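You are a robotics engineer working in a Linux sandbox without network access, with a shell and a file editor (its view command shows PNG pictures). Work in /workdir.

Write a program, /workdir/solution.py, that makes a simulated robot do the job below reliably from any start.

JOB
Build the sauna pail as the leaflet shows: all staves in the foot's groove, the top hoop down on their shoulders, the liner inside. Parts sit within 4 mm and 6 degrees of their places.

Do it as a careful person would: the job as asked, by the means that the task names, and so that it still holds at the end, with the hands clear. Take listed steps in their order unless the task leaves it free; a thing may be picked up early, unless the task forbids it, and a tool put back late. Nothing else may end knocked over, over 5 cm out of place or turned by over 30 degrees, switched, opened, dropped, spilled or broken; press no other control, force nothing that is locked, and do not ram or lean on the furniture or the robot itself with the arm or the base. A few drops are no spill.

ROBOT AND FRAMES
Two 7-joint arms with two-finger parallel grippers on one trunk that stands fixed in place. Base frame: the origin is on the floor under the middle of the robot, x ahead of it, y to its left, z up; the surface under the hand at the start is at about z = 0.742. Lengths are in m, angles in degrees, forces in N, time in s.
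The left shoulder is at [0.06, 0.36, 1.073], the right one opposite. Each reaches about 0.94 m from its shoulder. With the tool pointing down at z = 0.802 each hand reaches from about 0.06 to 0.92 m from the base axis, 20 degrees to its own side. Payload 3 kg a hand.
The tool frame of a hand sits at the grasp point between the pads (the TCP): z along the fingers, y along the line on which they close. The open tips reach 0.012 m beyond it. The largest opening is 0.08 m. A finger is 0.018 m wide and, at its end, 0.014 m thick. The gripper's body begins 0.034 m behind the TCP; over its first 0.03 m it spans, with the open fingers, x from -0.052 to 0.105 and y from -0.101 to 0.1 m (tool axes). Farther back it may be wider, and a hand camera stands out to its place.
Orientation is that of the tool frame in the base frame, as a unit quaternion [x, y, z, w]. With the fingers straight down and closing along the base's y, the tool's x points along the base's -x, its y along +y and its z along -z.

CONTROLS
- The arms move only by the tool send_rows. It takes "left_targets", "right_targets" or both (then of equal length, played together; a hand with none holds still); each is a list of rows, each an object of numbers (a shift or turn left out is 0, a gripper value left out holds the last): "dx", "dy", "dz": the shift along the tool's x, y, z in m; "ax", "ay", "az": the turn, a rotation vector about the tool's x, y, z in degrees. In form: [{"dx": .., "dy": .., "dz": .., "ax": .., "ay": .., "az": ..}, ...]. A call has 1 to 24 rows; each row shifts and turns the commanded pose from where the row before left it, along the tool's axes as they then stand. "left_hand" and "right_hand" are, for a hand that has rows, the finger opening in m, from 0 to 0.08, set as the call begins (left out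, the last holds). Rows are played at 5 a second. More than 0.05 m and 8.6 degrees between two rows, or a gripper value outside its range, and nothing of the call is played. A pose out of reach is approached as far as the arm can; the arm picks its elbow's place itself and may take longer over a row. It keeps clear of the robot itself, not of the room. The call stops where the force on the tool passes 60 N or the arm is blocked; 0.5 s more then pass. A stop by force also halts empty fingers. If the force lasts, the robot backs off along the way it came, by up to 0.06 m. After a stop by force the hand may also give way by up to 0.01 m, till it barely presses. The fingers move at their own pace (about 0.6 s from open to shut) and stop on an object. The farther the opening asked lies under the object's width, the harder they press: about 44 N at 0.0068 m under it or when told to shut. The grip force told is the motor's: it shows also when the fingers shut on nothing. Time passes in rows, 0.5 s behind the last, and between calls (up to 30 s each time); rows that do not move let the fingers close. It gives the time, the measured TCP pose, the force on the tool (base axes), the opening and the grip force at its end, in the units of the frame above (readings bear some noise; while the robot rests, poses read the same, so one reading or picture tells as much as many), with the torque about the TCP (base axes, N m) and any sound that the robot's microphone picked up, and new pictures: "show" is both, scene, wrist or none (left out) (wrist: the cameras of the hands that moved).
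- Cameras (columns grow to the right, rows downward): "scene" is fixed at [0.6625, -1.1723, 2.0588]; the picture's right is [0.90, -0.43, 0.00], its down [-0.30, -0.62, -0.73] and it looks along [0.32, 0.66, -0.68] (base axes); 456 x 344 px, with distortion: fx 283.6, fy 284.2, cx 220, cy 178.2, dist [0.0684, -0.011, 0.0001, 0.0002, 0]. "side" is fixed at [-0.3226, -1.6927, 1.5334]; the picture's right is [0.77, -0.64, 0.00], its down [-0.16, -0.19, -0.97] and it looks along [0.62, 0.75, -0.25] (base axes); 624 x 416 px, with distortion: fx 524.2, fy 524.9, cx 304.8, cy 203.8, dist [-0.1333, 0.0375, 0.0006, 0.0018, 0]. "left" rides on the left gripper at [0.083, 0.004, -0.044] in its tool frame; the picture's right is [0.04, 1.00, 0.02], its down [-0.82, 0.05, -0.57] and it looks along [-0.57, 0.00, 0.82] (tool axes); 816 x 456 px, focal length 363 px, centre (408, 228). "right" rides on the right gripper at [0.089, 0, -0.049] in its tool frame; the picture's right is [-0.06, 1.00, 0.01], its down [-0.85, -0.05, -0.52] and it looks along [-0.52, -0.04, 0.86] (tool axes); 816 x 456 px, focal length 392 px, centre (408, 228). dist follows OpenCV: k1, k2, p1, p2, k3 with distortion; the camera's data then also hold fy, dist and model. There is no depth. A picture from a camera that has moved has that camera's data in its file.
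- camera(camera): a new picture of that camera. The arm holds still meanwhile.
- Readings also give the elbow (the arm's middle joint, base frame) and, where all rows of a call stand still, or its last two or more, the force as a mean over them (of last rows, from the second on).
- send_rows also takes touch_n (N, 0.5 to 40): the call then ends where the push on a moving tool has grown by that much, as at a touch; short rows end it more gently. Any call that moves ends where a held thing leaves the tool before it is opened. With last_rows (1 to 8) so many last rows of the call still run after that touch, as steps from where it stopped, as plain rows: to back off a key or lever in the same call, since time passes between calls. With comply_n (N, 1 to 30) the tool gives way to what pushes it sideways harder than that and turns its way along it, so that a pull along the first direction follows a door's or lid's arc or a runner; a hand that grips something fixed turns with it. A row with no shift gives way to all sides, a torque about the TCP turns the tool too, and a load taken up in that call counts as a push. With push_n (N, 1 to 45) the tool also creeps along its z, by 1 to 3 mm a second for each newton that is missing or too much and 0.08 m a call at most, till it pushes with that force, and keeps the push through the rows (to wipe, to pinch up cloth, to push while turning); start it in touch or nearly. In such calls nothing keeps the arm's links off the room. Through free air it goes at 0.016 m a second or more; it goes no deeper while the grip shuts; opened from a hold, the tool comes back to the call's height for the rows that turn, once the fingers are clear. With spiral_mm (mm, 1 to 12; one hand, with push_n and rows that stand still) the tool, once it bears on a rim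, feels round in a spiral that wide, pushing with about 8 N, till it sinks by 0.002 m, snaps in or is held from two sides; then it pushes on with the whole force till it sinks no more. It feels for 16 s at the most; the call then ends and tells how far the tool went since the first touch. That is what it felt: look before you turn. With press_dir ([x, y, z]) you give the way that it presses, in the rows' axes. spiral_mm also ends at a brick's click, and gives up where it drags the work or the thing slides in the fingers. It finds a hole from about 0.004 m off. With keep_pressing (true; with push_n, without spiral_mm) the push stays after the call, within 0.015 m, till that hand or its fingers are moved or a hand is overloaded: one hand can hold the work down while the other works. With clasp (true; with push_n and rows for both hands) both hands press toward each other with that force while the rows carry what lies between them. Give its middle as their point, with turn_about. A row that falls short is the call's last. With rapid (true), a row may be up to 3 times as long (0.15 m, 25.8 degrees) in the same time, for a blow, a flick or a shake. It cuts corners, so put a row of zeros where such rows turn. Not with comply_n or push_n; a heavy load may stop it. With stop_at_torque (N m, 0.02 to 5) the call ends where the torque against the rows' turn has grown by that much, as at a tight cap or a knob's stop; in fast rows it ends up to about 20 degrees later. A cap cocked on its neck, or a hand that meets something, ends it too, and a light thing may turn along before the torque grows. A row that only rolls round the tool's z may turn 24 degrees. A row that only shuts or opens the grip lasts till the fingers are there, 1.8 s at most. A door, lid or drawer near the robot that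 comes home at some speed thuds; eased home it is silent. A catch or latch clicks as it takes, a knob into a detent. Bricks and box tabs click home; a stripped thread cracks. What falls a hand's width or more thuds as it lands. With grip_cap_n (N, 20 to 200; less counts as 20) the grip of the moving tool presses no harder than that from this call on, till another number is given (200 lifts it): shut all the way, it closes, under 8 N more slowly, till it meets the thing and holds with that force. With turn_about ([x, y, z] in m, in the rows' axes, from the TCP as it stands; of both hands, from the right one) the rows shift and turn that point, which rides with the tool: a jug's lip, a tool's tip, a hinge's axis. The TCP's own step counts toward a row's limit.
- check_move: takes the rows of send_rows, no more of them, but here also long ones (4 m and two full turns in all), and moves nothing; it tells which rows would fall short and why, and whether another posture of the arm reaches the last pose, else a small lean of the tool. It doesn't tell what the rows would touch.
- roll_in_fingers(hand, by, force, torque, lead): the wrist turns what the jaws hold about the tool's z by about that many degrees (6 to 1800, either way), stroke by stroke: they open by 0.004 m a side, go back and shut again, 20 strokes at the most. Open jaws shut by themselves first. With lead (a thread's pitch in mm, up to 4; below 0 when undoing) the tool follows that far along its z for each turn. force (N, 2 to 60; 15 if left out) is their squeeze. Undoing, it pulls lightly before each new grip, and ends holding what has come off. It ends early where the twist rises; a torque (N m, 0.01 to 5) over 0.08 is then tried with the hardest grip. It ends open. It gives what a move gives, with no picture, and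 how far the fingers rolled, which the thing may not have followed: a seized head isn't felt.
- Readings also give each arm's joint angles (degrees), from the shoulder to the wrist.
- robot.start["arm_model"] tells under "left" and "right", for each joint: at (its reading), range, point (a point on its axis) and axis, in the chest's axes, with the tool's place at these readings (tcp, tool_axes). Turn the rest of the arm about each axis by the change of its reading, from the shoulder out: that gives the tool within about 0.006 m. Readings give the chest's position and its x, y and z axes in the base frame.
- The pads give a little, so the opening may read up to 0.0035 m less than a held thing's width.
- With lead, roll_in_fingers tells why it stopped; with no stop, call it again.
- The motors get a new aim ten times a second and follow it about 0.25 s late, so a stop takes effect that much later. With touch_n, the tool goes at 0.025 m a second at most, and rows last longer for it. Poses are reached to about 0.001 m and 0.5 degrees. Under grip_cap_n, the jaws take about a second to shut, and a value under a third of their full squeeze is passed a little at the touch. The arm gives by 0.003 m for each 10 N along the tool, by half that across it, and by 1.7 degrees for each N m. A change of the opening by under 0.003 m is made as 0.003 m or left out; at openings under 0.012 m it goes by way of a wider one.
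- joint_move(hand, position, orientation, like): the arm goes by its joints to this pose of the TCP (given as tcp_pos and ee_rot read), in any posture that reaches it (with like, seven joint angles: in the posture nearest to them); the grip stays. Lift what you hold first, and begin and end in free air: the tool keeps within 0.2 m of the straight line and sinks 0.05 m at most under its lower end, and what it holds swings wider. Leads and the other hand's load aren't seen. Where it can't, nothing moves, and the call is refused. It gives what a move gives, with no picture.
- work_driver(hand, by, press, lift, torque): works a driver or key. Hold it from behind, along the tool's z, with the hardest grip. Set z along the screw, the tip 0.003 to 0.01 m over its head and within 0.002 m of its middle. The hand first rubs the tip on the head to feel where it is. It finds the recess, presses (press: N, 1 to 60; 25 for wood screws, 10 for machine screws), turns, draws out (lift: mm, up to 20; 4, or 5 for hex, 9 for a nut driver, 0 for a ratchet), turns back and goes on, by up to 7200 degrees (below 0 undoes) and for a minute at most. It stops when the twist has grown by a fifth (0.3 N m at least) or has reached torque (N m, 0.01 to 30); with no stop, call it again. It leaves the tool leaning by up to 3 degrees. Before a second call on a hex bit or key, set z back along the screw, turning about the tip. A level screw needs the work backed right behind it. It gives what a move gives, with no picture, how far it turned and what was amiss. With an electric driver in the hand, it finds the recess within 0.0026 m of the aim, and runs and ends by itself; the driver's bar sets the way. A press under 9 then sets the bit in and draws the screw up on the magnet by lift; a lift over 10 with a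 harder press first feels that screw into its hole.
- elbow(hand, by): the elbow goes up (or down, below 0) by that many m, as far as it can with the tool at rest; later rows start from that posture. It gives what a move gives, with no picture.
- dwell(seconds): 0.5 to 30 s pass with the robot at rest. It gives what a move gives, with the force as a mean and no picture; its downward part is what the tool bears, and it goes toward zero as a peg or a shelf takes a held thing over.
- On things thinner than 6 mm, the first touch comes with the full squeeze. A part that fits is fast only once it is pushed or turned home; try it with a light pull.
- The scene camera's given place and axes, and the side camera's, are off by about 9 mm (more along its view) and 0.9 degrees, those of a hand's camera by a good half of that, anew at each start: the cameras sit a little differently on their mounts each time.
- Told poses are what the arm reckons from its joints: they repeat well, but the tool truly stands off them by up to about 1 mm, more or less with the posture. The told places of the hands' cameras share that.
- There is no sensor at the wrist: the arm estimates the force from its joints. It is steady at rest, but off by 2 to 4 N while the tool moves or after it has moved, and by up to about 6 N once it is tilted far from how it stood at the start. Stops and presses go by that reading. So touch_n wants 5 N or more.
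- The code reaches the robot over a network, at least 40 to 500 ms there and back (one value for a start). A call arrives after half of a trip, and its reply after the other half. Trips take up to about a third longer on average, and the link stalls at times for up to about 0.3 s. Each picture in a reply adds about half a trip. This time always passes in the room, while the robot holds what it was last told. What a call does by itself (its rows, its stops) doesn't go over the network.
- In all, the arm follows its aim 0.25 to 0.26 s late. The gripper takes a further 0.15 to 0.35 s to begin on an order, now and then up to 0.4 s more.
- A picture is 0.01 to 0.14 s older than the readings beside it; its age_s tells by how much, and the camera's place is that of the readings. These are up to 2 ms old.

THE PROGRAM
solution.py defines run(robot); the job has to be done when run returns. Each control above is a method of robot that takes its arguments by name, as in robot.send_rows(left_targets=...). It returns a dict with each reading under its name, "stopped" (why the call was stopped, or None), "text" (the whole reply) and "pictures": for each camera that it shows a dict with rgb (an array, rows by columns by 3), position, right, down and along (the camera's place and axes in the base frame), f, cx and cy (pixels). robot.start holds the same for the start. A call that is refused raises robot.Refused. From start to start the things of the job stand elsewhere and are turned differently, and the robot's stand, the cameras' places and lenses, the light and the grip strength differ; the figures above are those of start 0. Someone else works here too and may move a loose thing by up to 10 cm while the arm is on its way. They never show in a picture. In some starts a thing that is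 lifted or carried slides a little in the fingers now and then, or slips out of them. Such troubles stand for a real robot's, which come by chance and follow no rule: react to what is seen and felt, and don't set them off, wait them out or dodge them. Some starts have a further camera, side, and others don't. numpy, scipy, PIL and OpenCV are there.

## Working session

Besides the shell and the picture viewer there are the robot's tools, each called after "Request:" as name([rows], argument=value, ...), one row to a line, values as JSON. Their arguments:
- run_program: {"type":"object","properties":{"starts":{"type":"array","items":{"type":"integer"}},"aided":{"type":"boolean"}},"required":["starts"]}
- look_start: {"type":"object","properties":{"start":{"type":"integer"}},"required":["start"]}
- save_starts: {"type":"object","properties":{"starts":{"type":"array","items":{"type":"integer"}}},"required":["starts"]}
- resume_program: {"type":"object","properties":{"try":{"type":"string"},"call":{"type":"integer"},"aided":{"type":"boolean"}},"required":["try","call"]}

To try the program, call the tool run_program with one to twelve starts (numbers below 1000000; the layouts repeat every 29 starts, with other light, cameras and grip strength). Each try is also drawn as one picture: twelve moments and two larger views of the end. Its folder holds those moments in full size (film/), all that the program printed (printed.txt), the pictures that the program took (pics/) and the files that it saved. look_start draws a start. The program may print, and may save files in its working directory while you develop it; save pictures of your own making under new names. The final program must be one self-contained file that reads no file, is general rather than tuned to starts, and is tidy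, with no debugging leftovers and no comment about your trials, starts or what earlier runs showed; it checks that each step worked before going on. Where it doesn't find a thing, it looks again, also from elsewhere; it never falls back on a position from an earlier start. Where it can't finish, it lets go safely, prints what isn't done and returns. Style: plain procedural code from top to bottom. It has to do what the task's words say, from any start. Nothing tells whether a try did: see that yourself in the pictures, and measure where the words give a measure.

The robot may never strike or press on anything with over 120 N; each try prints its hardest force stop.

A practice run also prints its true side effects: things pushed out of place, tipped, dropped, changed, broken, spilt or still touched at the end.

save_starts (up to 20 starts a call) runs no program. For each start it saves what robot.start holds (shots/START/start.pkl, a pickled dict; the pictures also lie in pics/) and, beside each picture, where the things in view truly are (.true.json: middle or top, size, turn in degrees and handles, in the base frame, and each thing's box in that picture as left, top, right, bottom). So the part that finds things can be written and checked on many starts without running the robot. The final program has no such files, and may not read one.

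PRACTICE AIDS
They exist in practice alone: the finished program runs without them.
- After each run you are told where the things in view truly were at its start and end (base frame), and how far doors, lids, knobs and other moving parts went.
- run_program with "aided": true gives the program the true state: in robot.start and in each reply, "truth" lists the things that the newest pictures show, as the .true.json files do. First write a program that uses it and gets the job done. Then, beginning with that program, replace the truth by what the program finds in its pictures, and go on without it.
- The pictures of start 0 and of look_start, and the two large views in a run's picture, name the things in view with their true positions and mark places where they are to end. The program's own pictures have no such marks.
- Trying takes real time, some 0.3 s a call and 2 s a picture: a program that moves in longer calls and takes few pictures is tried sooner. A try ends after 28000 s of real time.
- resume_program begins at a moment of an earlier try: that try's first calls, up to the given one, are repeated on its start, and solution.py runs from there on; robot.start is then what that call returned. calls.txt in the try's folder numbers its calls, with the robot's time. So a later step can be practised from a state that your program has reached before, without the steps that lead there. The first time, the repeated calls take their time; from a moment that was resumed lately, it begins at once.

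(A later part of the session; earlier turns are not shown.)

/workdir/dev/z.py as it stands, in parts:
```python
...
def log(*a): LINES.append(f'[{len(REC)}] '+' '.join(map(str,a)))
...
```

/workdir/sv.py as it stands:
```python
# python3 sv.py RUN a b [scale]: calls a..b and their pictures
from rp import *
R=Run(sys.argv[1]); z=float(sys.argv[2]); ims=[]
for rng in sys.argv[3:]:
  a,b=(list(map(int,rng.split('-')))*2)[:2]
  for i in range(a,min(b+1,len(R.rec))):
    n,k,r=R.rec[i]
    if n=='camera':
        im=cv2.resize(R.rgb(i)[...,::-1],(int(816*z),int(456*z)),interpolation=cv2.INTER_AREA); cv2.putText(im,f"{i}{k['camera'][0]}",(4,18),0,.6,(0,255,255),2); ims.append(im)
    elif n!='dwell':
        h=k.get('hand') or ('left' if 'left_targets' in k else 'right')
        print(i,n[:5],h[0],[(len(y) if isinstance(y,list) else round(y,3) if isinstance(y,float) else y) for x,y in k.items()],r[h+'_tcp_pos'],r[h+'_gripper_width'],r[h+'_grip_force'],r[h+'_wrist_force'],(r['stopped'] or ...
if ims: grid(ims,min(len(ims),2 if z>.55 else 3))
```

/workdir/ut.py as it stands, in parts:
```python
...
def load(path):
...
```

Request:
run_program(starts=[61,62,64,66,67,68,69,70,72,73,74,76], aided=true)

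```text
start 61: the program ran to its end; ended at 665 s after 396 calls; force stops 0; side effects: none; picture: runs/030_start61/film.png
truly, at the start (base frame, m): long handle stave middle [0.809, -0.133, 0.833], turned 81.0 degrees; pail stave middle [0.766, -0.41, 0.8], turned -99.0 degrees; pail stave middle [0.703, -0.4, 0.8], turned -99.0 degrees; pail stave middle [0.623, -0.367, 0.8], turned 85.0 degrees; pail stave middle [0.578, -0.381, 0.8], turned 81.0 degrees; pail stave middle [0.62, -0.104, 0.8], turned 81.0 degrees; pail stave middle [0.683, -0.114, 0.8], turned 81.0 degrees; pail stave middle [0.724, -0.123, 0.8], turned -92.0 degrees; copper top hoop middle [0.805, -0.009, 0.756], turned 146.0 degrees; black pail liner middle [0.525, -0.496, 0.798], turned 131.0 degrees; pail work board middle [0.693, -0.257, 0.75], turned -99.0 degrees; pail foot middle [0.712, -0.26, 0.761], turned -99.0 degrees
truly, at the end (base frame, m): long handle stave middle [0.777, -0.27, 0.837], turned 81.0 degrees; pail stave middle [0.659, -0.299, 0.804], turned -54.0 degrees; pail stave middle [0.702, -0.326, 0.804], turned -9.0 degrees; pail stave middle [0.722, -0.194, 0.804], turned 171.0 degrees; pail stave middle [0.673, -0.207, 0.804], turned -144.0 degrees; pail stave middle [0.751, -0.314, 0.804], turned 36.0 degrees; pail stave middle [0.766, -0.221, 0.804], turned 126.0 degrees; pail stave middle [0.647, -0.25, 0.804], turned -99.0 degrees; copper top hoop middle [0.712, -0.26, 0.843], turned 125.0 degrees; black pail liner middle [0.712, -0.259, 0.825], turned 41.0 degrees; folded blue t-shirt middle [0.526, -0.944, 0.767], turned -98.0 degrees; folded yellow t-shirt middle [0.537, -0.942, 0.745], turned -100.0 degrees; red t-shirt middle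 [0.76, -0.794, 0.767], its own corners (two of the hem, then the upper outer ends) [[0.681, -0.787, 0.737], [0.754, -0.789, 0.737], [0.794, -0.899, 0.736], [0.718, -0.71, 0.736]], the middle of its top edge [0.84, -0.829, 0.74], 21% lying open
The pail is built.

start 62: the program ran to its end; ended at 830 s after 404 calls; force stops 0; side effects: none; picture: runs/030_start62/film.png
truly, at the start (base frame, m): long handle stave middle [0.745, -0.025, 0.839], turned -101.0 degrees; pail stave middle [0.782, -0.306, 0.808], turned -99.0 degrees; pail stave middle [0.722, -0.297, 0.808], turned -99.0 degrees; pail stave middle [0.661, -0.287, 0.808], turned 81.0 degrees; pail stave middle [0.579, -0.26, 0.808], turned 81.0 degrees; pail stave middle [0.646, 0.003, 0.808], turned 81.0 degrees; pail stave middle [0.703, -0.023, 0.808], turned 81.0 degrees; pail stave middle [0.824, -0.041, 0.808], turned -99.0 degrees; copper top hoop middle [0.8, 0.149, 0.765], turned -171.0 degrees; black pail liner middle [0.719, -0.418, 0.806], turned -149.0 degrees; pail foot middle [0.731, -0.163, 0.771], turned -99.0 degrees; pail work board middle [0.712, -0.16, 0.76], turned -99.0 degrees
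truly, at the end (base frame, m): long handle stave middle [0.794, -0.172, 0.843], turned 81.0 degrees; pail stave middle [0.782, -0.125, 0.812], turned 126.0 degrees; pail stave middle [0.669, -0.152, 0.812], turned -99.0 degrees; pail stave middle [0.741, -0.099, 0.812], turned 171.0 degrees; pail stave middle [0.722, -0.225, 0.812], turned -9.0 degrees; pail stave middle [0.769, -0.213, 0.812], turned 36.0 degrees; pail stave middle [0.68, -0.2, 0.812], turned -54.0 degrees; pail stave middle [0.694, -0.11, 0.812], turned -144.0 degrees; copper top hoop middle [0.732, -0.162, 0.85], turned -99.0 degrees; black pail liner middle [0.731, -0.163, 0.832], turned -61.0 degrees; folded blue t-shirt middle [0.544, -0.847, 0.777], turned -98.0 degrees; folded yellow t-shirt middle [0.554, -0.844, 0.756], turned -100.0 degrees; red t-shirt middle [0.778, -0.697, 0.778], its own corners (two of the hem, then the upper outer ends) [[0.699, -0.689, 0.747], [0.772, -0.692, 0.747], [0.811, -0.802, 0.747], [0.736, -0.613, 0.747]], the middle of its top edge [0.857, -0.732, 0.751], 21% lying open
The pail is built.

start 64: the program ran to its end; ended at 1123 s after 608 calls; force stops 0; side effects: none; picture: runs/030_start64/film.png
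truly, at the start (base frame, m): long handle stave middle [0.708, 0.122, 0.849], turned -73.0 degrees; pail stave middle [0.821, -0.152, 0.815], turned -95.0 degrees; pail stave middle [0.78, -0.164, 0.815], turned -81.0 degrees; pail stave middle [0.716, -0.174, 0.815], turned 100.0 degrees; pail stave middle [0.635, -0.209, 0.815], turned 114.0 degrees; pail stave middle [0.607, 0.098, 0.815], turned 99.0 degrees; pail stave middle [0.671, 0.109, 0.815], turned 99.0 degrees; pail stave middle [0.8, 0.129, 0.815], turned -81.0 degrees; copper top hoop middle [0.594, 0.253, 0.77], turned 175.0 degrees; black pail liner middle [0.877, -0.338, 0.813], turned 116.0 degrees; pail foot middle [0.745, -0.024, 0.776], turned -81.0 degrees; pail work board middle [0.725, -0.027, 0.764], turned -81.0 degrees
truly, at the end (base frame, m): long handle stave middle [0.81, -0.014, 0.853], turned 99.0 degrees; pail stave middle [0.785, 0.031, 0.819], turned 144.0 degrees; pail stave middle [0.735, 0.043, 0.819], turned -171.0 degrees; pail stave middle [0.756, -0.091, 0.819], turned 9.0 degrees; pail stave middle [0.678, -0.034, 0.819], turned -81.0 degrees; pail stave middle [0.706, -0.079, 0.819], turned -37.0 degrees; pail stave middle [0.8, -0.065, 0.819], turned 54.0 degrees; pail stave middle [0.691, 0.016, 0.819], turned -126.0 degrees; copper top hoop middle [0.745, -0.025, 0.86], turned 144.0 degrees; black pail liner middle [0.28, 0.978, 0.069], turned -122.0 degrees
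Not fitted: liner

start 66: the program ran to its end; ended at 1052 s after 522 calls; force stops 0; side effects: none; picture: runs/030_start66/film.png
truly, at the start (base frame, m): long handle stave middle [0.654, -0.075, 0.842], turned 82.0 degrees; pail stave middle [0.836, -0.1, 0.81], turned -98.0 degrees; pail stave middle [0.779, -0.382, 0.81], turned -90.0 degrees; pail stave middle [0.739, -0.357, 0.81], turned 82.0 degrees; pail stave middle [0.603, -0.324, 0.81], turned 76.0 degrees; pail stave middle [0.678, -0.349, 0.81], turned -98.0 degrees; pail stave middle [0.715, -0.083, 0.81], turned 82.0 degrees; pail stave middle [0.775, -0.092, 0.81], turned -98.0 degrees; copper top hoop middle [0.765, 0.072, 0.768], turned 37.0 degrees; black pail liner middle [0.738, -0.51, 0.809], turned -113.0 degrees; pail foot middle [0.745, -0.223, 0.773], turned -98.0 degrees; pail work board middle [0.727, -0.22, 0.762], turned -98.0 degrees
truly, at the end (base frame, m): long handle stave middle [0.807, -0.231, 0.846], turned 82.0 degrees; pail stave middle [0.706, -0.172, 0.814], turned -143.0 degrees; pail stave middle [0.682, -0.214, 0.814], turned -98.0 degrees; pail stave middle [0.753, -0.16, 0.814], turned 172.0 degrees; pail stave middle [0.783, -0.274, 0.814], turned 37.0 degrees; pail stave middle [0.736, -0.286, 0.814], turned -8.0 degrees; pail stave middle [0.795, -0.184, 0.814], turned 127.0 degrees; pail stave middle [0.694, -0.261, 0.814], turned -53.0 degrees; copper top hoop middle [0.744, -0.224, 0.851], turned 127.0 degrees; black pail liner middle [0.744, -0.222, 0.834], turned 160.0 degrees; folded blue t-shirt middle [0.571, -0.91, 0.78], turned -97.0 degrees; folded yellow t-shirt middle [0.582, -0.907, 0.758], turned -99.0 degrees
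The pail is built.

start 67: the program ran to its end; ended at 693 s after 248 calls; force stops 0; side effects: pl handle on the floor; picture: runs/030_start67/film.png
truly, at the start (base frame, m): long handle stave middle [0.751, -0.094, 0.836], turned -79.0 degrees; pail stave middle [0.855, -0.068, 0.803], turned 85.0 degrees; pail stave middle [0.816, -0.081, 0.803], turned -79.0 degrees; pail stave middle [0.805, 0.21, 0.803], turned 105.0 degrees; pail stave middle [0.688, -0.114, 0.803], turned -79.0 degrees; pail stave middle [0.632, 0.177, 0.803], turned -79.0 degrees; pail stave middle [0.696, 0.189, 0.803], turned 101.0 degrees; pail stave middle [0.761, 0.202, 0.803], turned -79.0 degrees; copper top hoop middle [0.74, 0.419, 0.757], turned 12.0 degrees; black pail liner middle [0.739, -0.253, 0.801], turned -178.0 degrees; pail foot middle [0.776, 0.058, 0.763], turned -79.0 degrees; pail work board middle [0.756, 0.054, 0.751], turned -79.0 degrees
truly, at the end (base frame, m): long handle stave middle [0.581, -0.107, 0.001], turned 59.0 degrees; pail stave middle [0.855, -0.068, 0.803], turned 85.0 degrees; pail stave middle [0.816, -0.081, 0.803], turned -79.0 degrees; pail stave middle [0.805, 0.21, 0.803], turned 105.0 degrees; pail stave middle [0.688, -0.114, 0.803], turned -79.0 degrees; pail stave middle [0.632, 0.177, 0.803], turned -79.0 degrees; pail stave middle [0.696, 0.189, 0.803], turned 101.0 degrees; pail stave middle [0.761, 0.202, 0.803], turned -79.0 degrees; copper top hoop middle [0.74, 0.419, 0.757], turned 12.0 degrees; black pail liner middle [0.739, -0.253, 0.801], turned -178.0 degrees
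Not fitted: handle in slot 0, stave in slot 1, stave in slot 2, stave in slot 3, stave in slot 4, stave in slot 7, stave in slot 6, stave in slot 5, hoop, liner

start 68: the program ran to its end; ended at 681 s after 397 calls; force stops 0; side effects: none; picture: runs/030_start68/film.png
truly, at the start (base frame, m): long handle stave middle [0.629, -0.467, 0.828], turned -103.0 degrees; pail stave middle [0.753, -0.503, 0.795], turned 81.0 degrees; pail stave middle [0.712, -0.491, 0.795], turned -104.0 degrees; pail stave middle [0.84, -0.233, 0.795], turned 76.0 degrees; pail stave middle [0.567, -0.447, 0.795], turned 67.0 degrees; pail stave middle [0.653, -0.187, 0.795], turned 76.0 degrees; pail stave middle [0.716, -0.202, 0.795], turned 76.0 degrees; pail stave middle [0.759, -0.206, 0.795], turned -110.0 degrees; copper top hoop middle [0.837, -0.006, 0.751], turned 6.0 degrees; black pail liner middle [0.668, -0.641, 0.793], turned -18.0 degrees
truly, at the end (base frame, m): long handle stave middle [0.797, -0.366, 0.832], turned 77.0 degrees; pail stave middle [0.749, -0.286, 0.799], turned 166.0 degrees; pail stave middle [0.79, -0.316, 0.799], turned 121.0 degrees; pail stave middle [0.698, -0.294, 0.799], turned -149.0 degrees; pail stave middle [0.768, -0.408, 0.799], turned 32.0 degrees; pail stave middle [0.717, -0.416, 0.799], turned -14.0 degrees; pail stave middle [0.676, -0.386, 0.799], turned -59.0 degrees; pail stave middle [0.668, -0.335, 0.799], turned -104.0 degrees; copper top hoop middle [0.732, -0.351, 0.838], turned -14.0 degrees; black pail liner middle [0.734, -0.35, 0.821], turned -111.0 degrees; folded blue t-shirt middle [0.49, -1.018, 0.761], turned -102.0 degrees; folded yellow t-shirt middle [0.501, -1.016,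 0.74], turned -105.0 degrees; red t-shirt middle [0.736, -0.888, 0.762], its own corners (two of the hem, then the upper outer ends) [[0.658, -0.874, 0.732], [0.73, -0.882, 0.732], [0.76, -0.995, 0.731], [0.7, -0.8, 0.731]], the middle of its top edge [0.812, -0.929, 0.735], 21% lying open
The pail is built.

start 69: the program ran to its end; ended at 818 s after 460 calls; force stops 0; side effects: none; picture: runs/030_start69/film.png
truly, at the start (base frame, m): long handle stave middle [0.626, 0.094, 0.843], turned 101.0 degrees; pail stave middle [0.845, -0.195, 0.81], turned -91.0 degrees; pail stave middle [0.779, -0.201, 0.81], turned -90.0 degrees; pail stave middle [0.713, -0.193, 0.81], turned 89.0 degrees; pail stave middle [0.647, -0.193, 0.81], turned 89.0 degrees; pail stave middle [0.83, 0.074, 0.81], turned -89.0 degrees; pail stave middle [0.717, 0.095, 0.81], turned 89.0 degrees; pail stave middle [0.782, 0.095, 0.81], turned -91.0 degrees; copper top hoop middle [0.728, 0.292, 0.764], turned -119.0 degrees; black pail liner middle [0.781, -0.369, 0.808], turned 11.0 degrees; pail foot middle [0.768, -0.05, 0.77], turned -91.0 degrees; pail work board middle [0.748, -0.049, 0.758], turned -91.0 degrees
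truly, at the end (base frame, m): long handle stave middle [0.836, -0.049, 0.847], turned 89.0 degrees; pail stave middle [0.768, 0.019, 0.814], turned 179.0 degrees; pail stave middle [0.699, -0.048, 0.814], turned -90.0 degrees; pail stave middle [0.767, -0.117, 0.814], turned 0.0 degrees; pail stave middle [0.719, -0.097, 0.814], turned -46.0 degrees; pail stave middle [0.72, 0.0, 0.814], turned -136.0 degrees; pail stave middle [0.816, -0.098, 0.814], turned 44.0 degrees; pail stave middle [0.817, -0.001, 0.814], turned 135.0 degrees; copper top hoop middle [0.768, -0.048, 0.854], turned 1.0 degrees; black pail liner middle [0.768, -0.049, 0.836], turned -169.0 degrees
The pail is built.

start 70: the program ran to its end; ended at 862 s after 422 calls; force stops 0; side effects: none; picture: runs/030_start70/film.png
truly, at the start (base frame, m): long handle stave middle [0.698, -0.076, 0.831], turned 89.0 degrees; pail stave middle [0.857, -0.348, 0.799], turned -99.0 degrees; pail stave middle [0.795, -0.352, 0.799], turned -85.0 degrees; pail stave middle [0.735, -0.334, 0.799], turned 92.0 degrees; pail stave middle [0.693, -0.317, 0.799], turned 85.0 degrees; pail stave middle [0.861, -0.07, 0.799], turned -105.0 degrees; pail stave middle [0.738, -0.089, 0.799], turned 106.0 degrees; pail stave middle [0.822, -0.079, 0.799], turned -92.0 degrees; copper top hoop middle [0.707, 0.122, 0.753], turned 49.0 degrees; black pail liner middle [0.885, -0.501, 0.797], turned -3.0 degrees; pail foot middle [0.806, -0.214, 0.761], turned -91.0 degrees; pail work board middle [0.788, -0.213, 0.75], turned -91.0 degrees
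truly, at the end (base frame, m): long handle stave middle [0.87, -0.215, 0.834], turned 89.0 degrees; pail stave middle [0.853, -0.169, 0.803], turned 133.0 degrees; pail stave middle [0.805, -0.279, 0.803], turned -1.0 degrees; pail stave middle [0.76, -0.258, 0.803], turned -47.0 degrees; pail stave middle [0.742, -0.211, 0.803], turned -91.0 degrees; pail stave middle [0.763, -0.167, 0.803], turned -137.0 degrees; pail stave middle [0.852, -0.26, 0.803], turned 44.0 degrees; pail stave middle [0.808, -0.149, 0.803], turned 179.0 degrees; copper top hoop middle [0.807, -0.214, 0.84], turned 43.0 degrees; black pail liner middle [0.807, -0.215, 0.823], turned 83.0 degrees
The pail is built.

start 72: the program ran to its end; ended at 676 s after 387 calls; force stops 0; side effects: none; picture: runs/030_start72/film.png
truly, at the start (base frame, m): long handle stave middle [0.74, -0.366, 0.843], turned 77.0 degrees; pail stave middle [0.651, -0.361, 0.81], turned 90.0 degrees; pail stave middle [0.783, -0.083, 0.81], turned -94.0 degrees; pail stave middle [0.614, -0.336, 0.81], turned 77.0 degrees; pail stave middle [0.533, -0.307, 0.81], turned 74.0 degrees; pail stave middle [0.617, -0.044, 0.81], turned 77.0 degrees; pail stave middle [0.68, -0.059, 0.81], turned 77.0 degrees; pail stave middle [0.743, -0.074, 0.81], turned -103.0 degrees; copper top hoop middle [0.786, 0.064, 0.764], turned -76.0 degrees; black pail liner middle [0.658, -0.526, 0.808], turned 46.0 degrees
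truly, at the end (base frame, m): long handle stave middle [0.764, -0.225, 0.847], turned 76.0 degrees; pail stave middle [0.632, -0.193, 0.814], turned -104.0 degrees; pail stave middle [0.663, -0.151, 0.814], turned -149.0 degrees; pail stave middle [0.714, -0.144, 0.813], turned 166.0 degrees; pail stave middle [0.64, -0.244, 0.813], turned -59.0 degrees; pail stave middle [0.682, -0.274, 0.813], turned -14.0 degrees; pail stave middle [0.733, -0.266, 0.813], turned 31.0 degrees; pail stave middle [0.755, -0.173, 0.813], turned 121.0 degrees; copper top hoop middle [0.699, -0.208, 0.854], turned -104.0 degrees; black pail liner middle [0.698, -0.208, 0.835], turned -47.0 degrees; folded blue t-shirt middle [0.457, -0.877, 0.775], turned -102.0 degrees; folded yellow t-shirt middle [0.468, -0.875, 0.754], turned -105.0 degrees; red t-shirt middle [0.702, -0.746, 0.776], its own corners (two of the hem, then the upper outer ends) [[0.624, -0.732, 0.745], [0.696, -0.74, 0.745], [0.727, -0.853, 0.745], [0.667, -0.659, 0.745]], the middle of its top edge [0.778, -0.787, 0.749], 21% lying open
The pail is built.

start 73: the program ran to its end; ended at 864 s after 491 calls; force stops 0; side effects: none; picture: runs/030_start73/film.png
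truly, at the start (base frame, m): long handle stave middle [0.714, -0.421, 0.849], turned -103.0 degrees; pail stave middle [0.843, -0.156, 0.816], turned 77.0 degrees; pail stave middle [0.652, -0.111, 0.816], turned 77.0 degrees; pail stave middle [0.651, -0.406, 0.816], turned 77.0 degrees; pail stave middle [0.609, -0.383, 0.816], turned -107.0 degrees; pail stave middle [0.778, -0.435, 0.816], turned 77.0 degrees; pail stave middle [0.716, -0.126, 0.816], turned 77.0 degrees; pail stave middle [0.78, -0.141, 0.816], turned -103.0 degrees; copper top hoop middle [0.866, 0.011, 0.77], turned 136.0 degrees; black pail liner middle [0.585, -0.615, 0.814], turned -112.0 degrees; pail foot middle [0.735, -0.278, 0.776], turned -103.0 degrees; pail work board middle [0.715, -0.273, 0.764], turned -103.0 degrees
truly, at the end (base frame, m): long handle stave middle [0.799, -0.294, 0.853], turned 77.0 degrees; pail stave middle [0.698, -0.221, 0.82], turned -148.0 degrees; pail stave middle [0.719, -0.345, 0.82], turned -14.0 degrees; pail stave middle [0.75, -0.212, 0.82], turned 167.0 degrees; pail stave middle [0.792, -0.242, 0.82], turned 122.0 degrees; pail stave middle [0.677, -0.315, 0.82], turned -58.0 degrees; pail stave middle [0.77, -0.336, 0.82], turned 31.0 degrees; pail stave middle [0.668, -0.263, 0.82], turned -103.0 degrees; copper top hoop middle [0.734, -0.279, 0.86], turned 122.0 degrees; black pail liner middle [0.734, -0.277, 0.842], turned 157.0 degrees; folded blue t-shirt middle [0.497, -0.946, 0.781], turned -102.0 degrees; folded yellow t-shirt middle [0.507, -0.944, 0.759], turned -105.0 degrees; red t-shirt middle [0.741, -0.814, 0.781], its own corners (two of the hem, then the upper outer ends) [[0.663, -0.801, 0.751], [0.735, -0.808,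 0.751], [0.767, -0.921, 0.75], [0.705, -0.727, 0.75]], the middle of its top edge [0.818, -0.855, 0.754], 21% lying open
The pail is built.

start 74: the program ran to its end; ended at 935 s after 505 calls; force stops 0; side effects: none; picture: runs/030_start74/film.png
truly, at the start (base frame, m): long handle stave middle [0.704, 0.149, 0.84], turned -81.0 degrees; pail stave middle [0.873, -0.112, 0.807], turned -81.0 degrees; pail stave middle [0.81, -0.122, 0.807], turned -81.0 degrees; pail stave middle [0.719, -0.13, 0.807], turned 111.0 degrees; pail stave middle [0.682, -0.141, 0.807], turned 99.0 degrees; pail stave middle [0.64, 0.139, 0.807], turned -83.0 degrees; pail stave middle [0.832, 0.168, 0.807], turned 99.0 degrees; pail stave middle [0.742, 0.172, 0.807], turned -68.0 degrees; copper top hoop middle [0.602, 0.293, 0.762], turned -104.0 degrees; black pail liner middle [0.924, -0.201, 0.805], turned -100.0 degrees; pail foot middle [0.776, 0.017, 0.768], turned -81.0 degrees; pail work board middle [0.757, 0.014, 0.756], turned -81.0 degrees
truly, at the end (base frame, m): long handle stave middle [0.843, 0.027, 0.844], turned 98.0 degrees; pail stave middle [0.723, 0.057, 0.811], turned -127.0 degrees; pail stave middle [0.767, 0.083, 0.811], turned -172.0 degrees; pail stave middle [0.831, -0.023, 0.811], turned 53.0 degrees; pail stave middle [0.787, -0.049, 0.811], turned 8.0 degrees; pail stave middle [0.736, -0.037, 0.811], turned -37.0 degrees; pail stave middle [0.816, 0.07, 0.811], turned 143.0 degrees; pail stave middle [0.71, 0.007, 0.811], turned -81.0 degrees; copper top hoop middle [0.777, 0.018, 0.851], turned -37.0 degrees; black pail liner middle [0.777, 0.017, 0.832], turned -10.0 degrees
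The pail is built.

start 76: the program ran to its end; ended at 745 s after 433 calls; force stops 0; side effects: none; picture: runs/030_start76/film.png
truly, at the start (base frame, m): long handle stave middle [0.767, -0.062, 0.829], turned 81.0 degrees; pail stave middle [0.809, -0.337, 0.796], turned 94.0 degrees; pail stave middle [0.698, -0.334, 0.796], turned -84.0 degrees; pail stave middle [0.659, -0.331, 0.796], turned 83.0 degrees; pail stave middle [0.574, -0.315, 0.796], turned 93.0 degrees; pail stave middle [0.618, -0.041, 0.796], turned 79.0 degrees; pail stave middle [0.81, -0.051, 0.796], turned 74.0 degrees; pail stave middle [0.704, -0.051, 0.796], turned 81.0 degrees; copper top hoop middle [0.832, 0.126, 0.751], turned 92.0 degrees; black pail liner middle [0.58, -0.484, 0.794], turned 79.0 degrees; pail foot middle [0.733, -0.2, 0.757], turned -99.0 degrees; pail work board middle [0.713, -0.196, 0.745], turned -99.0 degrees
truly, at the end (base frame, m): long handle stave middle [0.798, -0.21, 0.833], turned 81.0 degrees; pail stave middle [0.667, -0.189, 0.8], turned -99.0 degrees; pail stave middle [0.788, -0.16, 0.8], turned 126.0 degrees; pail stave middle [0.743, -0.133, 0.8], turned 171.0 degrees; pail stave middle [0.723, -0.267, 0.8], turned -9.0 degrees; pail stave middle [0.773, -0.255, 0.8], turned 35.0 degrees; pail stave middle [0.694, -0.146, 0.8], turned -144.0 degrees; pail stave middle [0.679, -0.239, 0.8], turned -54.0 degrees; copper top hoop middle [0.733, -0.2, 0.839], turned 126.0 degrees; black pail liner middle [0.733, -0.2, 0.821], turned -98.0 degrees; folded blue t-shirt middle [0.543, -0.883, 0.761], turned -98.0 degrees; folded yellow t-shirt middle [0.554, -0.881, 0.74], turned -100.0 degrees; red t-shirt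 middle [0.778, -0.734, 0.762], its own corners (two of the hem, then the upper outer ends) [[0.699, -0.726, 0.732], [0.771, -0.729, 0.732], [0.811, -0.839, 0.731], [0.736, -0.649, 0.731]], the middle of its top edge [0.857, -0.769, 0.735], 21% lying open
The pail is built.
```

```bash
cd /workdir; cat > lg3.sh <<'EOF'
for d in "$@"; do echo "## $d"; grep -E "FAILED|LOST|SEARCHED|DRAG|PUT DOWN|SHORT|REFUSED|HANDOVER|ound|left the tool|60 N|passed|blocked|TROUBLE|CRASH|depth .* ([4-9]|[0-9][0-9])\.[0-9]$" runs/$d/log.txt | grep -v "depth (0, 0) 1[456]\." | sed -E "s/  +/ /g; s/\[ /[/g; s/array//g; s/\{'stave': (.), 'hoop': (.), 'liner': (.)\}/\1\2\3/; s/\.,//g; s/(LOST [a-z]+ [^ ]+ [^ ]+ [^ ]+).*/\1/; s/(HANDOVER).*/\1/; s/(SHORT [^]]*\]).*/\1/; s/SEARCHED \[[^]]*\]/SEARCHED/; s/\((left|right) hand\): the held thing left the tool; the commanded pose is now the measured one/LEFT TOOL/" | cut -c1-150 | head -${N:-9}; done
EOF
sh lg3.sh $(ls runs | grep ^030)
```

```text
## 030_start61
## 030_start62
## 030_start64
[235] SHORT left [-3.35 -3.3 2.87 -0.1 0.59 0.63]
[455] LOST liner [2.32 -0.07 1.6
[468] SEARCHED 001 []
[481] SEARCHED 001 []
[494] SEARCHED 001 []
[507] SEARCHED 001 []
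[520] SEARCHED 001 []
[544] SEARCHED 001 []
[557] SEARCHED 001 []
## 030_start66
[80] FAILED True
[80] PUT DOWN [-134.41 -49.2 0.3 0. 0.01 179.99]
[85] stop r 186.6 stopped in row 5 LEFT TOOL [-0.9, 1.5, -0.4] 0.0 
[105] FAILED True
[105] PUT DOWN [-134.65 -48.21 0.86 0.54 -8.74 179.46]
[269] FAILED True
[269] PUT DOWN [134.44 12.19 0.33 0.02 0.01 179.95]
[388] stop r 786.8 stopped in row 11 LEFT TOOL [0.6, 0.3, 0.0] 0.0 
[388] FAILED False
## 030_start67
[77] stop l 154.8 stopped in row 6 LEFT TOOL [0.5, -0.3, -0.2] 0.0 
[77] FAILED False
[81] LOST handle [-3.59 -111.36 67.37
[94] SEARCHED 100 []
[106] SEARCHED 100 []
[119] SEARCHED 100 []
[132] SEARCHED 100 []
[145] SEARCHED 100 []
[170] SEARCHED 000 [([32 -88 65 -155 -1 17.])]
## 030_start68
[292] depth (0, 0) 17.2
## 030_start69
[350] depth (0, 0) 18.2
## 030_start70
## 030_start72
## 030_start73
[306] depth (0, 0) 17.0
## 030_start74
[185] FAILED True
[185] PUT DOWN [-141.45 76.78 0.33 -0.03 0.04 -179.83]
[316] FAILED True
[316] PUT DOWN [-60.3 -125.95 0.5 0.32 0.37 90.04]
## 030_start76
[291] depth (0, 0) 17.2
```

```bash
cd /workdir && awk -F'[][]' '$2>=405 && $2<=456' runs/030_start64/log.txt | grep -v "views\|inspect\|check" | sed -E 's/  +/ /g' | cut -c1-190; echo; awk -F'[][]' '$2>=38 && $2<=82' runs/030_start67/log.txt | grep -v "views\|cand\|check\|foot\|pads" | sed -E 's/  +/ /g' | cut -c1-190 | sed -n '/=====/,$p'; python3 sv.py 030_start67 0.5 66-80
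```

```text
[407] stop r 728.9 stopped in row 11 (right hand): touch [0.7, -1.8, -0.3] 0.0027 
[407] depth (0, 0) 0.6
[408] centre [-0.18 1.75]
[408] centre [0.19 0.08]
[408] centre [0.19 0.08]
[408] centre [0.19 0.08]
[414] rest 0.76 [ 0.82 90. ] [ 0.66 78. ]
[414] TRUE rest err [-0.25 -0.03 0.65] yaw -11.4 tilt 0.1 0
[414] misfit [4.1 0.3 0.4 0.1]
[426] ===== liner None left w 4 cost 0.7 [-1. -4. -0.] [ 0.73 0.03 0.89 -171.5 -1.64 -0.07] [ 0.74 0.03 0.89 -171.21 -1.7 -0.22]
[433] target [ 0.89 134. ]
[433] TRUE before grasp err [-0.53 -0.47 0.85] yaw -11.5 tilt 0.2 0
[440] held 0.81 [ 0.56 -0.64 0.26 -0.78 -0.09 -0.19] [ 0.77 40. ] [ 0.78 51. ]
[440] TRUE held, seen err [-0.2 -0.68 1.16] yaw -11.8 tilt 0.7 0
[445] held 0.78 [ 0.27 -0.11 -0.42 -0.04 -0.2 0.01] [ 0.8 101. ] [ 0.67 46. ]
[445] TRUE held, seen err [ 0.1 -0.6 1.52] yaw -11.3 tilt 0.4 0
[449] stop l 802.9 stopped in row 11 (left hand): touch l [1.5, 0.6, 1.3] 0.0022 
[449] depth (0, 0) 1.0
[449] centre [ 0.18 -0.55]
[449] centre [ 0.18 -0.55]
[449] centre [ 0.18 -0.55]
[449] centre [ 0.18 -0.55]
[455] rest 0.4 [ 0.58 53. ] [ 0.16 50. ]
[455] TRUE rest err [ -0.88 5.66 -119.71] yaw -11.6 tilt 3.6 1
[455] LOST liner [ 2.32 -0.07 1.6 -2.24 -2.72 -0.49]
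[455] misfit [ 1.8 -26.1 -22.5 3.5]
[455] ===== search

[38] ===== handle 0 right w 6 cost 8.6 stop [144. -53. 0.] [ 0.75 -0.09 0.9 101.13 0.04 0.04] [ 0.65 0.03 0.9 11.08 -0.03 0.03]
[45] target [ 0.87 236. ]
[45] TRUE before grasp err [0.24 0.54 0.07] yaw 0.1 tilt 0.1 0
[52] held 0.76 [ 0.65 -0.2 0.8 -0.26 -0.18 0.26] [ 0.82 99. ] [ 0.66 88.5 ]
[52] TRUE held, seen err [-0.02 0.38 -0.48] yaw -0.0 tilt 0.4 0
[57] held 0.76 [ 0.29 -0.03 -0.31 -0.07 -0.02 0.04] [ 0.83 99. ] [ 0.68 136.5 ]
[57] TRUE held, seen err [ 0.83 0.75 -0.73] yaw -0.0 tilt 0.3 0
[60] stop r 126.5 stopped in row 10 (right hand): touch [-0.5, -0.2, -0.3] 0.0065 
[60] depth (0, 0) -0.2
[66] rest 0.76 [ 0.84 119. ] [ 0.67 152.5 ]
[66] TRUE rest err [0.28 0.7 0.42] yaw 0.0 tilt 0.3 0
[66] misfit [1.8 0. 0.2 0.4]
[66] ===== handle 0 left w 6 cost 3.7 [ 1. -130. -90.] [ 0.65 0.03 0.91 11.02 5.89 -29.73] [ 0.84 0.07 0.91 -78.86 -29.47 -5.76]
[73] target [ 0.76 142. ]
[73] TRUE before grasp err [0.05 0.7 0.47] yaw -0.2 tilt 0.3 0
[77] stop l 154.8 stopped in row 6 (left hand): the held thing left the tool; the commanded pose is now the measured one [0.5, -0.3, -0.2] 0.0 
[77] FAILED False
[81] rest 0.38 [ 0.44 118. ] [ 0.24 64.5 ]
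[81] TRUE rest err [ 155.01 -103.03 899.08] yaw 13.7 tilt 14.3 90
[81] LOST handle [ -3.59 -111.36 67.37 -11.27 -12.82 -117.18]
[81] misfit [158.9 60.5 69.9 63.5]
[81] ===== search
[81] elbow [-15.8, 37.7, 49.2, 101.0, -54.8, 39.5, 45.8]
[82] elbow [8.4, 28.0, 19.7, 103.5, -29.6, 29.8, 32.4]
66 send_ r [12, 0.08] [0.4513, -0.3625, 1.0248] 0.0798 0.1 [-0.1, -0.9, -1.8] 
67 send_ l [13, 0.022] [0.6484, 0.0301, 0.9822] 0.0227 0.1 [0.3, -1.1, -2.6] 
70 send_ l [3] [0.6473, 0.0287, 0.9502] 0.0227 0.1 [-0.8, -0.4, -0.1] 
73 send_ l [11, 8] [0.6473, 0.0283, 0.9046] 0.0227 0.0 [0.4, -1.1, -0.3] 
74 send_ l [1, 0.0] [0.6473, 0.0283, 0.9048] 0.0065 40.7 [0.4, -1.1, -0.2] 
75 send_ l [4] [0.6474, 0.0289, 0.9354] 0.0065 41.1 [0.0, -2.0, -0.2] 
76 send_ l [18] [0.7044, 0.0424, 0.9728] 0.0 32.0 [0.5, -0.3, -0.2] stopped in row 6 (left hand): the held thing left 
77 send_ l [1, 0.016] [0.7043, 0.0423, 0.9726] 0.016 0.2 [0.4, 0.0, -1.0] 
```

View /workdir/m.png

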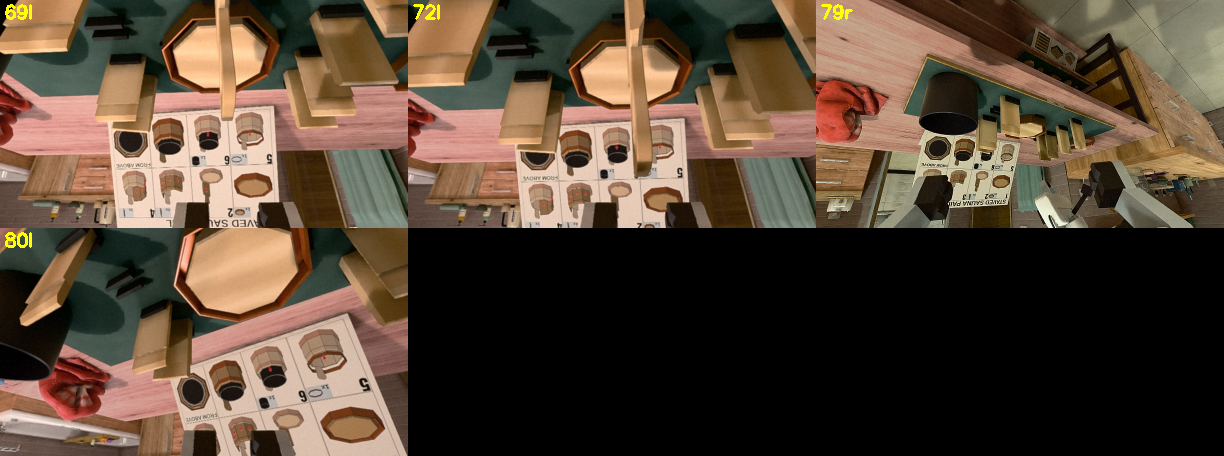

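```bash
cd /workdir && python3 sv.py 030_start64 0.5 390-396 405-413 432-436 447-454; python3 - <<'EOF'
import pickle,glob,re
# liner grips: width, force, and where the liner ended
for d in sorted(glob.glob('/workdir/runs/030_*')+glob.glob('/workdir/runs/023_*')+glob.glob('/workdir/runs/017_*')+glob.glob('/workdir/runs/022_*')):
    L=open(d+'/log.txt').read(); m=list(re.finditer(r'\[(\d+)\] centre (.*)\n(?!.*centre)',L))
    if not m: continue
    rec=pickle.load(open(d+'/rec.pkl','rb'))[1]; m=m[0]; n=int(m[1]); r=rec[n-1]; h='left' if 'left_targets' in r[1] else 'right'
    print(d[-11:].lstrip('/'),r[2][h+'_gripper_width'],r[2][h+'_grip_force'],re.search(r'misfit \[ *(\S+)',L[m.end():])[1],end=' | ')
EOF
```

```text
391 send_ r [11, 8] [0.8199, -0.3489, 0.8645] 0.0203 0.0 [-0.2, 0.3, -0.1] 
392 send_ r [1, 0.0] [0.8199, -0.3488, 0.8645] 0.003 56.5 [0.0, 0.6, -0.1] 
393 send_ r [3] [0.8181, -0.3492, 0.8943] 0.0027 56.2 [-0.2, 0.3, -0.9] 
394 send_ r [15] [0.6823, -0.0334, 1.0745] 0.0027 56.5 [0.6, 0.0, -1.6] 
405 send_ r [6, 7] [0.6865, -0.0284, 0.8988] 0.0027 55.9 [0.4, -0.4, -1.3] 
406 send_ r [11, 6] [0.6866, -0.0281, 0.8925] 0.0027 55.4 [0.7, -1.8, -0.3] stopped in row 11 (right hand): the force on the t
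407 send_ r [1] [0.6871, -0.0296, 0.894] 0.0027 55.4 [-0.4, -1.2, -1.2] 
408 send_ r [1, 0.014] [0.687, -0.0295, 0.8942] 0.0138 0.1 [-0.6, -0.7, -0.4] 
409 send_ r [4] [0.6852, -0.0298, 0.9338] 0.0138 0.0 [0.1, 0.1, -0.7] 
410 send_ r [2] [0.6853, -0.0305, 0.9851] 0.0138 0.0 [0.1, -0.7, -0.6] 
433 send_ l [11, 8] [0.7322, 0.0358, 0.8929] 0.0203 0.1 [1.2, 0.5, 1.2] 
434 send_ l [1, 0.0] [0.7322, 0.0357, 0.8929] 0.0022 56.4 [1.3, 0.4, 1.1] 
435 send_ l [3] [0.7324, 0.0371, 0.9227] 0.0022 56.3 [1.5, 1.2, -1.2] 
436 send_ l [6] [0.7309, 0.0341, 1.075] 0.0022 55.9 [0.6, 0.6, -1.3] 
447 send_ l [6, 7] [0.7356, 0.0335, 0.8979] 0.0022 56.4 [1.2, -0.1, 1.1] 
448 send_ l [11, 6] [0.7362, 0.0337, 0.8932] 0.0022 56.3 [1.5, 0.6, 1.3] stopped in row 11 (left hand): the force on the to
449 send_ l [1, 0.014] [0.7359, 0.0337, 0.8931] 0.0143 0.0 [0.9, 0.5, 1.0] 
450 send_ l [4] [0.7353, 0.0332, 0.9329] 0.0143 0.1 [0.8, -0.2, 0.2] 
451 send_ l [2] [0.736, 0.034, 0.9865] 0.0143 0.1 [1.1, -0.9, -0.8] 
022_start30 0.0038 64.8 2.5 | 022_start31 0.0027 19.9 0.3 | 022_start38 0.0024 38.9 0.3 | 022_start39 0.0029 61.0 0.8 | 022_start41 0.004 55.8 0.7 | 022_start47 0.004 60.0 2. | 023_start2 0.004 34.7 0.4 | 023_start29 0.0022 45.0 0.5 | 023_start46 0.0027 64.5 0.9 | 023_start47 0.0037 60.1 2.2 | 023_start7 0.003 47.8 0.1 | 023_start9 0.0028 30.3 0.8 | 030_start61 0.004 19.9 0.7 | 030_start62 0.0034 43.2 0.6 | 030_start64 0.0027 55.4 4.1 | 030_start66 0.0026 22.0 0.1 | 030_start68 0.0034 55.9 1.2 | 030_start69 0.0024 49.0 0.3 | 030_start70 0.0034 46.0 0.7 | 030_start72 0.0027 49.2 0.7 | 030_start73 0.0031 44.8 0.5 | 030_start74 0.0037 65.7 0.4 | 030_start76 0.0038 67.5 1.7 | 
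```

View /workdir/m.png

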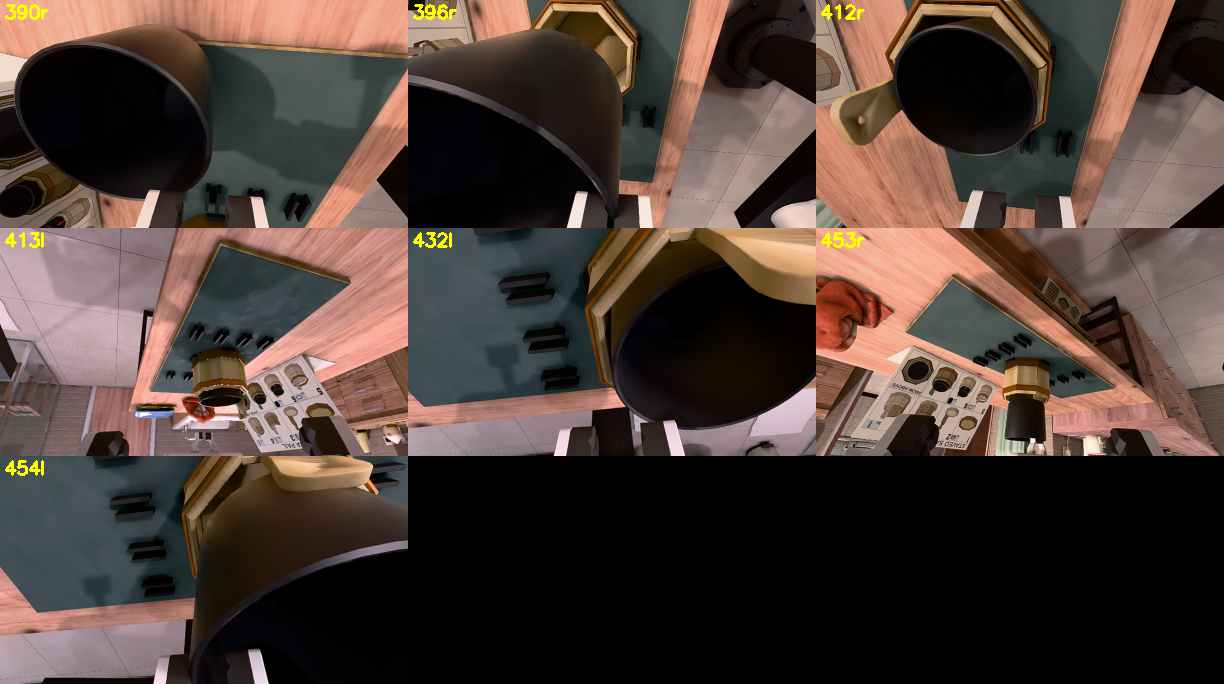

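```bash
cd /workdir && for a in "66 78-79" "66 103-104" "66 267-268" "74 183-184" "74 314-315"; do set -- $a; python3 sv.py 030_start$1 0.5 $2 | cut -c1-100; awk -F'[][]' -v n=${2#*-} '$2>n && /held 0/{print; exit}' runs/030_start$1/log.txt | cut -c1-80; done; sed -n '/^def set_fingers/,/^def raise_elbow/p' dev/p1.py; sed -n '/^def let_go/,/^def hand_over/p;/^def see_at_rest/,/^def put_down/p;/^def transfer/,/^def approach/p' dev/p7.py
```

```text
[80] held 0.7 [ 0.49  0.08  1.32 -0.82 -0.    0.05] [ 0.61 51.  ] [  0.72 108.5 
[105] held 0.68 [-0.41 -0.05  0.84 -0.49  0.34  0.06] [ 0.6 51. ] [  0.69 111.5 
267 send_ r [1, 0.0] [0.7393, -0.3585, 0.8393] 0.0087 21.9 [0.7, -0.8, 1.2] 
268 send_ r [4] [0.739, -0.3587, 0.869] 0.0061 22.0 [0.4, 0.9, -0.9] 
[272] held 0.8 [-0.29  0.78 22.66  1.15  1.03  0.23] [ 0.74 71.5 ] [ 0.8 34.5]
183 send_ l [1, 0.0] [0.8306, 0.1807, 0.837] 0.009 65.5 [0.9, 0.8, 2.1] 
184 send_ l [4] [0.8297, 0.1802, 0.8662] 0.0063 65.9 [0.6, 1.0, -0.3] 
[188] held 0.64 [-2.34  0.23  1.13 -0.61  4.95  0.08] [ 0.62 58.  ] [ 0.6 48. ]
314 send_ l [1, 0.0] [0.6438, 0.0563, 0.8365] 0.009 66.2 [-0.2, 2.3, 0.9] 
315 send_ l [3] [0.6437, 0.0571, 0.8663] 0.0065 65.7 [0.8, 1.7, -0.9] 
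[319] held 0.82 [-2.1  -0.82 15.92 -1.42  0.62 -0.03] [ 0.78 95.  ] [ 0.81 58.5 
def set_fingers(job, hand, opening):
    command(job, "send_rows", **{hand + "_targets": [{"dz": 0.0}], hand + "_hand": float(np.clip(opening, 0, 0.08))})
    return job["reply"][hand + "_gripper_width"]


def raise_elbow(job, hand):
def let_go(job, grip):
    hand = grip["hand"]
    if job["held"] or job["reply"][hand + "_grip_force"] > 5:
        set_fingers(job, hand, max(grip["width"], job["reply"][hand + "_gripper_width"]) + RELEASE_ROOM)
    draw_back(job, hand)


def hand_over(job, plan):
def see_at_rest(job, part):
    """See where a part has come to rest that the hand has just left."""
    if settles(job, observe(job, HANDS, part), part) < FOUND:
        lose(job, part)


def put_down(job, hand, part, origin):
def transfer(job, plan):
    """Carry out a plan. Whatever happens, the hands end empty and high, and the part seen or noted as lost."""
    part, grip, origin = plan["part"], plan.get("first grip", plan["grip"]), plan["part"]["pose"]
    part["presses"] = 0
    going = take_hold(job, part, grip) and lift_out(job, grip["hand"], part)
    if going and "offer" in plan:
        going = hand_over(job, plan)
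        grip = plan["grip"] if going else grip
    if not (going and put_in(job, grip["hand"], part, plan["goal"])):
        log('FAILED',holding(job,grip['hand']))
        job["failed grips"].append(grip["name"])
        if job["held"] and holding(job, grip["hand"]):
            put_down(job, grip["hand"], part, origin)
    let_go(job, grip)
    if job["held"]:
        job["held"] = None
        see_at_rest(job, part)


def approach(job, hand, pose):
```

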